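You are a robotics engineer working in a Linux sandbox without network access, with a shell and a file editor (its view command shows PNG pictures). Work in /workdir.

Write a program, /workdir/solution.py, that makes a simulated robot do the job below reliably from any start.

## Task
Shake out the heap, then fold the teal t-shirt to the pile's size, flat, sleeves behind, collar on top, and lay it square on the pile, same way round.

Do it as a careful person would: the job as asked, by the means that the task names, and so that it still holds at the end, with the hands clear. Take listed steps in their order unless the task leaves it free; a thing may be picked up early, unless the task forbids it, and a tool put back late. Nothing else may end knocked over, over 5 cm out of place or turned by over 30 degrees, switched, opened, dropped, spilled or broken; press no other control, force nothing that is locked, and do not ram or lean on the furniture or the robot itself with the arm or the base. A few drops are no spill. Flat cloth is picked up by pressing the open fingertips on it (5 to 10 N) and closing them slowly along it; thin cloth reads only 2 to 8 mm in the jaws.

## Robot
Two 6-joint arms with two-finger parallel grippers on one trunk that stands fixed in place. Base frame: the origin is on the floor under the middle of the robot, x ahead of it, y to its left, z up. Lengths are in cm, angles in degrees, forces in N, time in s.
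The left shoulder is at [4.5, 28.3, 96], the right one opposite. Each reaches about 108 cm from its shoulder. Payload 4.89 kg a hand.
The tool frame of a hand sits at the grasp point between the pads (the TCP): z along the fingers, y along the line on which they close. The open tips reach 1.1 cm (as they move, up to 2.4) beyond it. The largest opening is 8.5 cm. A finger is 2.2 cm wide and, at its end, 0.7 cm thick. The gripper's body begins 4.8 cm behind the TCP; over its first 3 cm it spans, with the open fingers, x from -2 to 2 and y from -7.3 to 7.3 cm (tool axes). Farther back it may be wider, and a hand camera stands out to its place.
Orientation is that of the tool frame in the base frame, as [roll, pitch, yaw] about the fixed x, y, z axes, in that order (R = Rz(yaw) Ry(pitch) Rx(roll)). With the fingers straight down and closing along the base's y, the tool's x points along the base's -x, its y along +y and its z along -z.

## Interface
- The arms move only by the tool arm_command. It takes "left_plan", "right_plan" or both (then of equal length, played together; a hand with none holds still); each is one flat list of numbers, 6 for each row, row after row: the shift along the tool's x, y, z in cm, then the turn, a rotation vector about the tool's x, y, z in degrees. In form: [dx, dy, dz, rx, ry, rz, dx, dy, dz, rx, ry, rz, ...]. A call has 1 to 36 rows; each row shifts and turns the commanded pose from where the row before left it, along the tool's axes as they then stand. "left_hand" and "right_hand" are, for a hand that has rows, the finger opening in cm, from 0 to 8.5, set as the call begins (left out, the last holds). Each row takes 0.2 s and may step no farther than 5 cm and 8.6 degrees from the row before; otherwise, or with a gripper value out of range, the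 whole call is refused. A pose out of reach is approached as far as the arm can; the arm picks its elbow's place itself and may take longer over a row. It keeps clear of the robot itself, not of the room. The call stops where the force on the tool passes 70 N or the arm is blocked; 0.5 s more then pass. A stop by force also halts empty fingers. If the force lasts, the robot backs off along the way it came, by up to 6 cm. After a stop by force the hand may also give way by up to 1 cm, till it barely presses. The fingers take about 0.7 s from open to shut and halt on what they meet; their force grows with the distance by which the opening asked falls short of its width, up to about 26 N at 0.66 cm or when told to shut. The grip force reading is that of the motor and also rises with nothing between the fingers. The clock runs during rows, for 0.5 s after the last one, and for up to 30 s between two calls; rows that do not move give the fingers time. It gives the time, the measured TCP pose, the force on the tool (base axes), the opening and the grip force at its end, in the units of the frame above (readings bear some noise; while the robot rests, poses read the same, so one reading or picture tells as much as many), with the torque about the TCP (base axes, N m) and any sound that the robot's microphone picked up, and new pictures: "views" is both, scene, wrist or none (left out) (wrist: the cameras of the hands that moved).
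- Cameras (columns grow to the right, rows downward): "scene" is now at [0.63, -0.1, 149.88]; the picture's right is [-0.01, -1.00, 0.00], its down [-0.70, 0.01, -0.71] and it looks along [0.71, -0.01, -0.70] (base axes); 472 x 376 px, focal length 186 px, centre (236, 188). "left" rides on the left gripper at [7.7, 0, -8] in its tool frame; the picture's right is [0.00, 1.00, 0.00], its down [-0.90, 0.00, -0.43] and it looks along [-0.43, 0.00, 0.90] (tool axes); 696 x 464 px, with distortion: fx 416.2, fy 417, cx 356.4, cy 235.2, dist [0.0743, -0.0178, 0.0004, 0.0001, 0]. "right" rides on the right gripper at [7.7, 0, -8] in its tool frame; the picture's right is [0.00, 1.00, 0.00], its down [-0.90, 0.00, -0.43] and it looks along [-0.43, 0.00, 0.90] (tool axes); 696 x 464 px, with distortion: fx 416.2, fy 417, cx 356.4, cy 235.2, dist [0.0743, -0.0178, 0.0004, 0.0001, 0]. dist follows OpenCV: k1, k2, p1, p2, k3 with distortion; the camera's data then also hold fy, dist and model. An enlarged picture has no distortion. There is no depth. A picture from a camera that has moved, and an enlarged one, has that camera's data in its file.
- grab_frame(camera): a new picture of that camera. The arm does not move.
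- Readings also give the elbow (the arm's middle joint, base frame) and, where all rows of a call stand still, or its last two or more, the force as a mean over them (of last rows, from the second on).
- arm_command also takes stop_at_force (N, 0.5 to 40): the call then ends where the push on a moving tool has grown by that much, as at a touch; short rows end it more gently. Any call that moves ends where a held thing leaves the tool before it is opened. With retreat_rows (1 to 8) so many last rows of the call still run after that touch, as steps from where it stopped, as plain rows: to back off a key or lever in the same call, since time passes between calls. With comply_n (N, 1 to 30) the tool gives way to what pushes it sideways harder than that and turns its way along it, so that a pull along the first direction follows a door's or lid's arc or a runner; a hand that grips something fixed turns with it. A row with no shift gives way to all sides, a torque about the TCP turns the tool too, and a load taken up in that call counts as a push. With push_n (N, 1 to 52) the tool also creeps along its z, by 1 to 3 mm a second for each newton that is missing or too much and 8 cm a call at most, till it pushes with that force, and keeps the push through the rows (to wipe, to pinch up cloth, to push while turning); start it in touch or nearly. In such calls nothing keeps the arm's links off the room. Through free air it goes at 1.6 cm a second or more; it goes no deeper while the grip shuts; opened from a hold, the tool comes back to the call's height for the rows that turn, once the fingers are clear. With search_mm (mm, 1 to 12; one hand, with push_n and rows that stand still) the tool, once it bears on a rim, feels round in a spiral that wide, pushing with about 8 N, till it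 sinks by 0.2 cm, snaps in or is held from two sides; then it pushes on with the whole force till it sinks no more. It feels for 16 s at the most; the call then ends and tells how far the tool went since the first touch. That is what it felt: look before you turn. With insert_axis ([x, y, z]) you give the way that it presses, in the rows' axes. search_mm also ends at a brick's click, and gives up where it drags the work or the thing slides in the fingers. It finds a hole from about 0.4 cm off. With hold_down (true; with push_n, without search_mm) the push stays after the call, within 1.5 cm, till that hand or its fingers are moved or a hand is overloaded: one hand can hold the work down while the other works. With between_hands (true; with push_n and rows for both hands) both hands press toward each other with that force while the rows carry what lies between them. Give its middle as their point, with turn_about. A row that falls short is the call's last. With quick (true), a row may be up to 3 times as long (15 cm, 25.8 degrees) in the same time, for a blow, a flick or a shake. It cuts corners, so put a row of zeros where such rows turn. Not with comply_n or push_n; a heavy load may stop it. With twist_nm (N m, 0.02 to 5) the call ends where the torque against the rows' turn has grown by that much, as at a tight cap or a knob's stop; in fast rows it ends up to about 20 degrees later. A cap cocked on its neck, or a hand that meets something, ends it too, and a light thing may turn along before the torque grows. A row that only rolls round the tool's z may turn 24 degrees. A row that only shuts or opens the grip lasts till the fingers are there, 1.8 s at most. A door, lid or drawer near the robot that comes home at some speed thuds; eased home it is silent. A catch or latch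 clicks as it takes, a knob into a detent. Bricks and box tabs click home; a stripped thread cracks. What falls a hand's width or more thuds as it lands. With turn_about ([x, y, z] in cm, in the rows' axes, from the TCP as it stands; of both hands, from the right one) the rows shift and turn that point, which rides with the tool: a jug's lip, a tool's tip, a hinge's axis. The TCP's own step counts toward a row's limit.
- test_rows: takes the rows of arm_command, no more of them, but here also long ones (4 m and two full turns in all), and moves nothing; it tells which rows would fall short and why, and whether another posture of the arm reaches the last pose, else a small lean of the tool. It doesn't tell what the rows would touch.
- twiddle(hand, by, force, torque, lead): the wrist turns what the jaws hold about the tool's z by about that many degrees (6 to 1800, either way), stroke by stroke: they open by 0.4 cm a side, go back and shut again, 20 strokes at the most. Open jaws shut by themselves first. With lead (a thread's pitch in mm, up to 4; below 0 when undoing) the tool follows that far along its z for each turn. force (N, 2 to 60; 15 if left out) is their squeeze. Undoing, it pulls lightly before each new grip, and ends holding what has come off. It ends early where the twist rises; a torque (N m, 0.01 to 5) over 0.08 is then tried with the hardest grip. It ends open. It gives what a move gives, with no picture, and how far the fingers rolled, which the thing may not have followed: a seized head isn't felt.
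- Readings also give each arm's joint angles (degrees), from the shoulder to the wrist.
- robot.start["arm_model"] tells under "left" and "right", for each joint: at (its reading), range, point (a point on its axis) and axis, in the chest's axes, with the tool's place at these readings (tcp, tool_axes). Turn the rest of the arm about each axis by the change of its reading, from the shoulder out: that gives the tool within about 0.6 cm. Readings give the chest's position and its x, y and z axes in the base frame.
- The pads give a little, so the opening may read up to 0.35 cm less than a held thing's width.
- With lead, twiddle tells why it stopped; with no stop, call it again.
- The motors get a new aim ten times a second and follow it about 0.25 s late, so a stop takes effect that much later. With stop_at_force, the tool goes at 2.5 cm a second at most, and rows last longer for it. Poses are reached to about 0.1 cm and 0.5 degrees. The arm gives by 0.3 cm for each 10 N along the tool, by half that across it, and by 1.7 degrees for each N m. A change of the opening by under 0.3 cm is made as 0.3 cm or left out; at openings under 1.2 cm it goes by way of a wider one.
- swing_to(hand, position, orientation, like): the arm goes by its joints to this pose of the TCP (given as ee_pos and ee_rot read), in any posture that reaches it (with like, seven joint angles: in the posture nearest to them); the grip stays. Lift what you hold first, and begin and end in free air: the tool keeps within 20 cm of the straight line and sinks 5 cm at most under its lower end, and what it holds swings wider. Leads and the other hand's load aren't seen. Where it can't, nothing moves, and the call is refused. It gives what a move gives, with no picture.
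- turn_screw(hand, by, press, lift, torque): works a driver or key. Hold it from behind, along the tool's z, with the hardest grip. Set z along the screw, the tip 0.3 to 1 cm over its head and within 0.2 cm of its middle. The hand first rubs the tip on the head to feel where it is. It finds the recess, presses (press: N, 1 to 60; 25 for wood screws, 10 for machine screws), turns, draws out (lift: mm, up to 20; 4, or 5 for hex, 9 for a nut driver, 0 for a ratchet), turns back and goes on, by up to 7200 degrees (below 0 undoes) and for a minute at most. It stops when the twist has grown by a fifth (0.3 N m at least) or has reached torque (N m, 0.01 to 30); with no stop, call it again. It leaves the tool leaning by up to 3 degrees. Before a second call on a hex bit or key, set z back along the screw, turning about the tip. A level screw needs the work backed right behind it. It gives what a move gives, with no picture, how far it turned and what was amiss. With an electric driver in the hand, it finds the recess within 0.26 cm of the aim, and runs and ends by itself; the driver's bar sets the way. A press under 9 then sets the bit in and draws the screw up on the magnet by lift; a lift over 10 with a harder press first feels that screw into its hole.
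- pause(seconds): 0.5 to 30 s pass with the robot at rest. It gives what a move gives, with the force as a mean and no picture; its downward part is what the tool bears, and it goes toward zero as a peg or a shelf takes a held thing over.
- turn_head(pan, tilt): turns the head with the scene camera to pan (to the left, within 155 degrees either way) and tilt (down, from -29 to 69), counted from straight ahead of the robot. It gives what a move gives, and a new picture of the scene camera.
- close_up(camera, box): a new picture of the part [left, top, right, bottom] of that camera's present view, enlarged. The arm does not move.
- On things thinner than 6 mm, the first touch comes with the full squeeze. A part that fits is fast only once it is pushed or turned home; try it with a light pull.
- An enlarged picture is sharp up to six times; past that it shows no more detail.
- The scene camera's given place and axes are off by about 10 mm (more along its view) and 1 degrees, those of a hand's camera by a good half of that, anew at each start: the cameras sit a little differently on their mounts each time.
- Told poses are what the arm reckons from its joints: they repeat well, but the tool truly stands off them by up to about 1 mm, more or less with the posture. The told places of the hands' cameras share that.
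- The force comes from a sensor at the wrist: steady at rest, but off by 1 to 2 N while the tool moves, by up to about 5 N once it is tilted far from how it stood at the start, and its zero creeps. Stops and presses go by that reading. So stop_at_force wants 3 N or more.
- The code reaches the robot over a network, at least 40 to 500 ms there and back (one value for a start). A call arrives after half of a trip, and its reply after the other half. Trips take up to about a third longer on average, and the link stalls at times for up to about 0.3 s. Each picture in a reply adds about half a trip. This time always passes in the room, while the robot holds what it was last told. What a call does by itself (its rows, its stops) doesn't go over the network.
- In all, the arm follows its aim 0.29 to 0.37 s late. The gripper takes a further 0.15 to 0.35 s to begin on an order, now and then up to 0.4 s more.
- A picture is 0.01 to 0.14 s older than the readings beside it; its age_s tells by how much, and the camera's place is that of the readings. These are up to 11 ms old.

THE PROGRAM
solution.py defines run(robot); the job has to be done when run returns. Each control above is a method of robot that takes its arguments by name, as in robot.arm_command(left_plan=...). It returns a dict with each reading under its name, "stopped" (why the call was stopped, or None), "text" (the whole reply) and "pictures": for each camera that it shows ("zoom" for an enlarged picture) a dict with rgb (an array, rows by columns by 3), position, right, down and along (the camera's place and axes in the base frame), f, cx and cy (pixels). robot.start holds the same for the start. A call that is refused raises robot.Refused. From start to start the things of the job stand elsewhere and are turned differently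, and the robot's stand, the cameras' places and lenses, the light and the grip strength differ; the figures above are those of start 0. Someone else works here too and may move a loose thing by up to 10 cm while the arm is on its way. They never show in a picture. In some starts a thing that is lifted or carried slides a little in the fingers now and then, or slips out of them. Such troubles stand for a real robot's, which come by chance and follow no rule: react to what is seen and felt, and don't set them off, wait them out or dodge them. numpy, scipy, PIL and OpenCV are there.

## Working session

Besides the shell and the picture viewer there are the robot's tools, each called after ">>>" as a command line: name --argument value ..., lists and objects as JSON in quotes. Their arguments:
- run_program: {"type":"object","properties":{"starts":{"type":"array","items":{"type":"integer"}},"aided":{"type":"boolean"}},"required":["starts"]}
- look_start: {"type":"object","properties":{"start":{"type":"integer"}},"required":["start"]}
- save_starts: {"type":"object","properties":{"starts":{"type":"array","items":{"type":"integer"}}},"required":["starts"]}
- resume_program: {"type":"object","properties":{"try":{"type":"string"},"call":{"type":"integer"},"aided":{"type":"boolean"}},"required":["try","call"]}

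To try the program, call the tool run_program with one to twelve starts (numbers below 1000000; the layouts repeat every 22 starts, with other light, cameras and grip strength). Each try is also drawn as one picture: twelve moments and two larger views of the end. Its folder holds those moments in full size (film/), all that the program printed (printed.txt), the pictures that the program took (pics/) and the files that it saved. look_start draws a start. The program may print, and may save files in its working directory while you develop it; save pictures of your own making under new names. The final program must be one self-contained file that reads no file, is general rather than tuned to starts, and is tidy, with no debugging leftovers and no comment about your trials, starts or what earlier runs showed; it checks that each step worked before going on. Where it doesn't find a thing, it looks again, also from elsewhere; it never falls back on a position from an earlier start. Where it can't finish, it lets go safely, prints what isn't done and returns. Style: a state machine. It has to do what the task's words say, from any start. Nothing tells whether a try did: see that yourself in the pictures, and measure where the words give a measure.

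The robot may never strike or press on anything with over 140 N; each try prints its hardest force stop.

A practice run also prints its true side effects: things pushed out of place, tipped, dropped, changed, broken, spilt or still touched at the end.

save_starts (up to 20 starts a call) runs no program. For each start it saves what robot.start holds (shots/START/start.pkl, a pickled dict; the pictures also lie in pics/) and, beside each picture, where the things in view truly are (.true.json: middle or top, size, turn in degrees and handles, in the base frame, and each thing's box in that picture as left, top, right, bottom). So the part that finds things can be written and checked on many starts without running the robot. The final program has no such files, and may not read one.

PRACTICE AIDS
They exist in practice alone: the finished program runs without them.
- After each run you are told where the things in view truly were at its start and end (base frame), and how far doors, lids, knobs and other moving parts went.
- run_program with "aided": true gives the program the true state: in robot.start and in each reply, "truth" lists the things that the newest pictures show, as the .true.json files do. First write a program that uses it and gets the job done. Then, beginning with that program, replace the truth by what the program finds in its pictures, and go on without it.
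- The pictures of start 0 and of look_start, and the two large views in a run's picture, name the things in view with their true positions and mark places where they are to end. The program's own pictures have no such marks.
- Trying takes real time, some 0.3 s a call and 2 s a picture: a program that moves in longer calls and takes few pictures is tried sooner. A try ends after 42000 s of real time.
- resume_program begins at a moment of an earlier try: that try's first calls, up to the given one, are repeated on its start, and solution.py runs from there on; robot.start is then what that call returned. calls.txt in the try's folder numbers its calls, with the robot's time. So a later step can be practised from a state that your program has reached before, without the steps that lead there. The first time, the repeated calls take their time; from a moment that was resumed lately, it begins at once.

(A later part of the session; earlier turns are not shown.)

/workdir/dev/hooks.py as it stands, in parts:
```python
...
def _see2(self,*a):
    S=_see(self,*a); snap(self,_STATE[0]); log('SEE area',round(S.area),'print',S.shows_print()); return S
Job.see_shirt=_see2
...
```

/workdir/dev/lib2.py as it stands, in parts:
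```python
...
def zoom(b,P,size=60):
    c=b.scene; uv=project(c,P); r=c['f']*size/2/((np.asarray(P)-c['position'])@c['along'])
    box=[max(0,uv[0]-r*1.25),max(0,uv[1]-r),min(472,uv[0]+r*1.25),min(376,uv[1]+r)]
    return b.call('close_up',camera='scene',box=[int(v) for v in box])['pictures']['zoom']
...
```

```bash
cd /workdir; for k in 0 1 2 3 4 5 6 7 8 9 10 11; do echo "== $k $(grep VARIANT runs/013_start$k/log.txt)"; grep "=====\|TROUBLE\|SEE\|FIT" runs/013_start$k/log.txt | sed 's/===== look//; s/===== //; s/SEE area /a/; s/ print True/P/; s/ print False//; s/FIT \([0-9]*\) \([0-9.]*\) .* \([-0-9.]*\)$/\2@\3/' | tr '\n' ' ' | cut -c1-900; echo; done
cat > dev/plans.py <<'E'
import sys,glob,cv2,numpy as np,os
cols=int(sys.argv[1]); sc=float(sys.argv[2]); pat=sys.argv[3]; T=[]
for r in sys.argv[4:]:
    row=[]
    for f in sorted(glob.glob(r+'/plan_*.png')):
        n=os.path.basename(f)
        if not any(p in n for p in pat.split(',')) or n.startswith('plan_01'): continue
        im=cv2.imread(f)[100:385,110:450]; im=cv2.resize(im,None,fx=sc,fy=sc,interpolation=cv2.INTER_AREA)
        cv2.putText(im,r.split('start')[-1]+' '+n[5:-4],(2,12),0,.42,(0,255,255),1); row.append(im)
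    T+=row
while len(T)%cols: T.append(T[0]*0)
cv2.imwrite('pics/m.png',np.vstack([np.hstack(T[i:i+cols]) for i in range(0,len(T),cols)]))
E
python3 dev/plans.py 8 0.62 look,fold runs/013_start{0,1,2,3,4,5,6,7,8,9,10,11} && echo ok
```

```text
== 0 VARIANT 11 (120, 'right') 0 10
survey  a301P shake_out  a920 1.5@177.1 0.39@-91.9 0.86@-29.7 0.99@116.1 shake_out TROUBLE stopped in row 1 (left hand): the held thing left the tool; the commanded pose is now the measured one let_go  a468P shake_out  a627 shake_out  a921P 1.48@39.2 0.94@104.2 0.57@31.6 0.29@41.4 

== 1 VARIANT 14.5 (-70, 'left') 0 10
survey  a303P shake_out  a1173P 1.33@-178.7 0.46@-178.7 lay_by_hem  a1237 1.26@5.0 0.89@152.7 0.54@2.3 shake_out  a1077 1.41@-178.6 0.3@-90.3 0.92@-117.7 0.9@28.9 shake_out  a950 1.35@39.3 0.8@102.2 0.78@34.5 0.26@40.1 

== 2 VARIANT 18 (120, 'right') 0 10
survey  a302P shake_out  a924 1.54@177.6 0.35@-91.6 0.92@-28.6 0.92@-64.0 shake_out  a904 1.48@-44.8 0.94@-4.2 0.2@-44.8 0.53@-32.9 lay_by_shoulders  a1155 1.35@0.1 0.4@93.1 0.97@158.6 0.88@-146.7 shake_out  a921 1.6@-38.1 0.72@-99.2 0.17@-40.0 0.98@-162.9 

== 3 VARIANT 11 (-70, 'left') 0 10
survey  a310P shake_out  a1038 1.41@174.1 0.41@86.7 0.92@-33.3 0.99@109.9 shake_out  a979 1.29@-43.2 0.86@-104.4 0.14@-43.1 0.55@-36.2 lay_by_shoulders  a1311 1.11@-0.1 0.22@-0.9 lay_by_hem  a1257 1.36@1.7 1.01@152.6 0.92@-150.2 shake_out  a960 1.64@173.7 0.46@173.8 0.9@-31.4 0.84@-175.3 

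== 4 VARIANT 14.5 (120, 'right') 0 10
survey  a305P shake_out  a870 1.63@-176.8 0.47@-175.0 0.89@-19.1 0.94@30.5 shake_out  a947 1.54@41.0 0.9@104.4 0.59@31.1 0.26@41.5 lay_by_shoulders  a1415 0.93@-0.8 0.42@-0.0 lay_by_hem  a1327 1.02@2.4 0.9@153.1 1.03@-148.3 shake_out  a997 1.54@176.0 0.42@-94.8 0.99@156.5 0.89@23.3 

== 5 VARIANT 18 (-70, 'left') 0 10
survey  a300P shake_out  a941 1.37@35.4 0.67@93.3 0.34@35.2 0.23@35.2 lay_by_shoulders  a1430 0.67@0.5 0.34@-0.3 lay_by_hem  a1250 1.16@2.2 0.92@154.3 1.03@-152.9 shake_out  a506 shake_out  a821 1.88@-82.9 0.8@3.7 0.86@19.7 1.05@-163.9 

== 6 VARIANT 11 (120, 'right') 15 30
survey  a304P shake_out  a926 1.57@176.4 0.43@-94.3 0.87@-32.5 0.96@113.7 shake_out  a932 1.42@-41.1 0.85@-101.9 0.16@-41.6 0.67@-23.5 lay_by_shoulders  a1202 1.15@0.2 0.48@-2.8 lay_by_hem  a1230 1.08@-0.5 1.14@154.3 0.61@9.0 shake_out  a934 1.56@-179.4 0.25@91.9 1.03@162.7 0.83@31.8 

== 7 VARIANT 14.5 (-70, 'left') 15 30
survey  a302P shake_out  a943 1.39@33.2 0.89@99.6 0.63@26.8 0.26@33.4 lay_by_shoulders  a1413 0.82@0.9 0.31@0.3 lay_by_hem  a1304 1.23@1.9 0.88@153.6 1.05@-148.6 shake_out  a769 1.9@-12.7 0.87@4.4 0.64@-34.0 0.61@-12.4 

== 8 VARIANT 18 (120, 'right') 15 30
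survey  a299P shake_out  a931 1.53@176.2 0.4@-92.3 0.87@-30.4 0.92@-65.2 shake_out  a962 1.34@-44.0 0.87@-104.4 0.13@-43.9 0.63@-34.3 lay_by_shoulders  a1403 0.78@-2.9 0.45@-0.2 lay_by_hem  a1254 1.24@-0.0 0.88@154.8 0.97@-156.0 shake_out  a1034 1.44@171.8 0.44@170.3 0.94@-37.1 0.92@16.6 

== 9 VARIANT 11 (-70, 'left') 15 30
survey  a304P shake_out  a971 1.33@40.2 0.83@103.9 0.49@38.5 0.25@40.5 lay_by_shoulders  a1354 0.79@1.0 0.22@0.6 lay_by_hem  a1275 1.2@2.6 0.91@-11.7 0.75@5.0 shake_out  a796 1.87@56.3 0.86@6.0 0.69@27.3 0.51@55.2 shake_out  a1073 1.49@-177.8 0.39@-177.4 0.92@-116.6 0.9@30.6 

== 10 VARIANT 14.5 (120, 'right') 15 30
survey  a303P shake_out TROUBLE the shirt's lower end is not in sight let_go  a355 shake_out TROUBLE the shirt's lower end is not in sight let_go  a427 shake_out  a872 1.71@-168.9 0.4@-172.1 1.02@-18.5 0.91@35.0 shake_out  a913 1.52@41.4 0.85@108.4 0.56@31.2 0.2@43.0 lay_by_shoulders  a1375P 0.83@-0.1 0.28@-0.5 0.9@152.6 0.55@0.8 

== 11 VARIANT 18 (-70, 'left') 15 30
survey  a309P shake_out  a980 1.33@37.1 0.67@101.2 0.53@36.3 0.27@37.3 lay_by_shoulders  a1398 0.75@0.6 0.44@0.3 lay_by_hem  a1273 1.25@-1.5 0.88@152.0 0.95@11.1 shake_out  a980 1.54@173.8 0.43@-97.2 0.97@168.0 0.89@21.2 

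ok
```

View /workdir/pics/m.png

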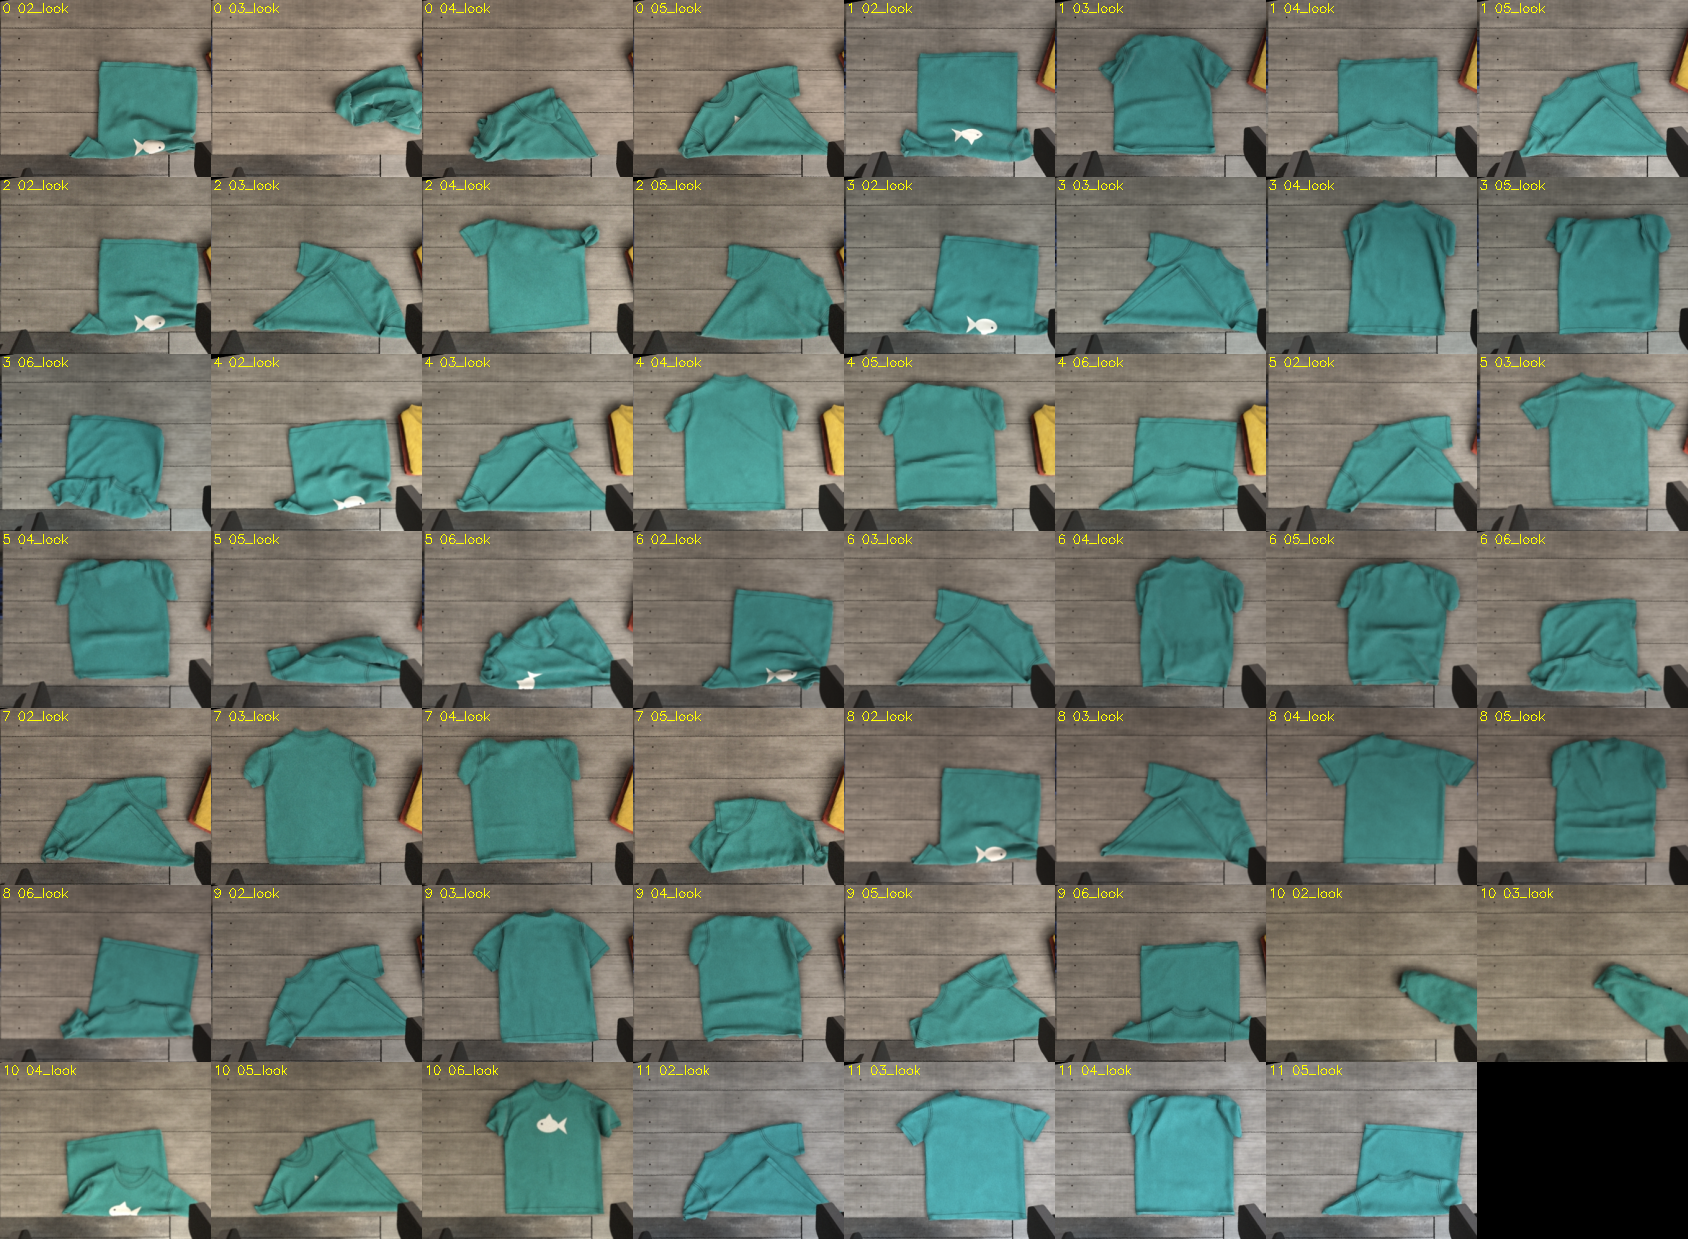

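```bash
cd /workdir && python3 - <<'E'
import cv2,numpy as np,glob,sys
sys.path.insert(0,'dev')
T=[]
for k,n in ((9,3),(3,4),(7,3),(4,4),(10,6),(5,3),(8,4),(11,3)):
    im=cv2.imread(f'runs/013_start{k}/plan_{n:02d}_look.png')[115:370,170:450]
    im=cv2.resize(im,None,fx=1.5,fy=1.5,interpolation=cv2.INTER_CUBIC)
    im=np.clip((im.astype(float)-40)*1.6,0,255).astype(np.uint8)
    cv2.putText(im,str(k),(2,14),0,.5,(0,255,255),1); T.append(im)
A=np.vstack([np.hstack(T[:4]),np.hstack(T[4:])])
Z=[]
for k in (9,7,5,8):
    z=sorted(glob.glob(f'runs/013_start{k}/pics/*zoom.png')); i=3 if k!=8 else 6
    Z.append(cv2.resize(cv2.imread(z[i]),(420,335)))
cv2.imwrite('pics/m.png',np.vstack([A,np.hstack(Z)]))
E
sed -n '/lay_by_shoulders/,/lay_by_hem/p' runs/013_start7/log.txt | cut -c1-250; grep -B12 -m1 TROUBLE runs/013_start10/log.txt | cut -c1-230
```

```text
===== lay_by_shoulders
[42] t=87.3 real=2 l:[ 70.3  26.4  88.9 -31.6  -0.2   0.3] w3.0 f[-0.5, 0.0, 0.5] r:[85.5  3.5 88.9 98.5  4.8  1.7] w3.04 f[0.4, -0.4, -0.3] 
[43] t=89.3 real=4 l:[ 70.4  26.2  73.7 -31.6   0.1  -0.3] w3.0 f[-0.8, 0.6, 0.8] r:[85.5  3.4 73.8 98.5 -0.3  0.2] w3.04 f[-0.1, -0.4, 0.4] 
[44] t=90.8 real=12 l:[ 70.4  26.2  73.3 -31.6   0.1  -0.3] w3.0 f[-0.2, 0.1, 0.5] r:[85.5  3.4 73.3 98.5 -0.3  0.2] w3.04 f[-0.4, -0.4, 2.0] 
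[45] t=96.9 real=111 l:[ 70.4  26.1  73.2 -31.7   0.3  -0.3] w0.4 f[-0.9, 0.5, 6.6] r:[85.5  3.4 73.4 98.5 -0.3  0.3] w0.36 f[-1.4, -0.7, 7.3] 
[46] t=100.3 real=45 l:[ 74.   25.8 115.  -65.1  -0.    0.1] w0.36 f[-0.5, -0.7, -1.1] r:[ 73.9  -1.7 115.1  64.3   2.    0.6] w0.36 f[-0.2, 0.4, -0.7] 
[47] t=103.2 real=32 l:[ 74.   25.8 115.1 -65.    0.    0.1] w0.36 f[-0.1, -0.4, -0.3] r:[ 73.8  -1.7 115.1  64.4   2.    0.6] w0.36 f[-0.6, 0.7, -0.5] 
[48] close_up {'camera': 'scene', 'box': [150, 70, 338, 220]} {'own_corners': [[70.3, -3.2, 78.7], [70.5, 24.8, 79.5], [78.2, 29.5, 108.3], [76.7, -7.1, 109.3]], 'neck': [78.8, 12.8, 113.7], 'lies_open': 0.18, 'top_z': 116.3}
[49] t=109.7 real=68 l:[ 96.3  25.6  74.1 -65.5   0.5  -0.2] w0.36 f[-0.1, -0.5, 0.4] r:[96.5 -1.9 74.2 64.6 16.   4.8] w0.36 f[-0.5, -0.5, 0.3] 
[50] close_up {'camera': 'scene', 'box': [150, 70, 338, 220]} {'own_corners': [[60.1, -4.2, 74.2], [60.3, 25.7, 74.5], [90.9, 31.9, 73.1], [90.1, -7.6, 73.1]], 'neck': [101.5, 12.5, 73.8], 'lies_open': 0.92, 'top_z': 75.9}
[51] grab_frame {'camera': 'left'} {'own_corners': [[60.1, -4.2, 74.2], [60.3, 25.7, 74.5], [90.9, 31.9, 73.1], [90.1, -7.6, 73.1]], 'neck': [101.5, 12.5, 73.8], 'lies_open': 0.92, 'top_z': 75.9}
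[52] grab_frame {'camera': 'right'} {'own_corners': [[60.1, -4.2, 74.2], [60.3, 25.7, 74.5], [90.9, 31.9, 73.1], [90.1, -7.6, 73.1]], 'neck': [101.5, 12.5, 73.8], 'lies_open': 0.92, 'top_z': 75.9}
[53] t=113.5 real=22 l:[ 96.3  25.6  74.  -65.5   0.6  -0.2] w3.49 f[-0.1, 0.0, 0.2] r:[96.5 -1.9 74.2 64.6 16.2  4.7] w3.53 f[0.2, -0.3, 0.1] 
[54] t=115.4 real=13 l:[ 96.2  25.6  86.1 -65.6   3.6  -0.2] w3.49 f[0.4, -0.2, 0.0] r:[93.1 -2.8 85.6 64.5 16.3  4.8] w3.57 f[-0.2, -0.2, 0.1] 
===== look
[55] t=118.3 real=1 l:[  75.3   10.6  128.  -171.5   24.9    3.5] w8.53 f[-0.3, 0.7, 1.6] r:[ 75.7 -29.  128.  156.8  23.2  -9.7] w8.48 f[0.1, 0.2, 0.3] 
[56] grab_frame {'camera': 'left'} {'own_corners': [[60.1, -4.3, 74.2], [60.3, 25.7, 74.5], [90.9, 31.9, 73.1], [90.1, -7.6, 73.1]], 'neck': [102.5, 12.7, 73.2], 'lies_open': 0.94, 'top_z': 75.9}
SEE area 1413 print False
FIT 201 0.82 [103.1  12.3] 0.9
FIT 72 0.31 [101.5  11.7] 0.3
===== lay_by_hem
===== shake_out
[16] t=17.9 real=1 l:[ 53.9  35.9 104.6   0.4  -0.1  -0.3] w8.51 f[0.3, 0.0, 0.2] 
[17] t=21.1 real=2 r:[ 67.7  10.3  88.7 117.6  -0.   -0. ] w3.04 f[-0.2, -0.1, -0.1] 
[18] t=22.7 real=4 r:[ 67.8  10.4  73.6 117.6   0.1   0. ] w3.08 f[-0.1, 0.0, 3.3] 
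[19] t=23.9 real=14 r:[ 67.8  10.4  73.5 117.6   0.2   0. ] w3.08 f[-0.7, -0.8, 6.3] 
[20] t=26.2 real=44 r:[ 67.8  10.4  73.6 117.6  -0.1   0.3] w0.44 f[-1.1, -1.7, 7.3] 
[21] t=30.0 real=103 r:[ 80.9   3.1 129.3 118.   31.5  12.9] w0.36 f[-1.3, 0.8, -0.1] 
[22] t=33.1 real=80 r:[ 80.9   3.1 129.3 118.   31.4  12.8] w0.36 f[-1.0, 0.5, -0.1] 
[23] close_up {'camera': 'scene', 'box': [150, 70, 338, 220]} {'own_corners': [[75.5, 4.7, 102.9], [77.3, -1.6, 88.7], [82.0, 0.1, 90.4], [81.1, 3.7, 125.9]], 'neck': [82.6, 7.9, 110.8], 'lies_open': 0.11, 'top_z': 130.1}
[24] grab_frame {'camera': 'scene'} {'own_corners': [[75.2, 5.5, 103.0], [77.7, -2.0, 88.7], [81.6, 0.2, 90.4], [81.1, 3.7, 125.8]], 'neck': [82.8, 7.9, 110.8], 'lies_open': 0.11, 'top_z': 130.1}
[25] t=36.6 real=92 l:[ 65.1  11.  102.6  -0.1  -0.2  -0.1] w8.51 f[-0.4, 0.3, 0.2] r:[ 65.1 -21.  107.6 117.6   0.1  -0. ] w0.32 f[0.6, 0.2, -0.4] 
[26] grab_frame {'camera': 'left'} {'own_corners': [[58.8, -18.0, 81.5], [67.5, -16.1, 73.9], [70.2, -16.3, 73.9], [65.1, -20.3, 103.9]], 'neck': [66.8, -15.9, 88.7], 'lies_open': 0.1, 'top_z': 108.3}
TROUBLE the shirt's lower end is not in sight
```

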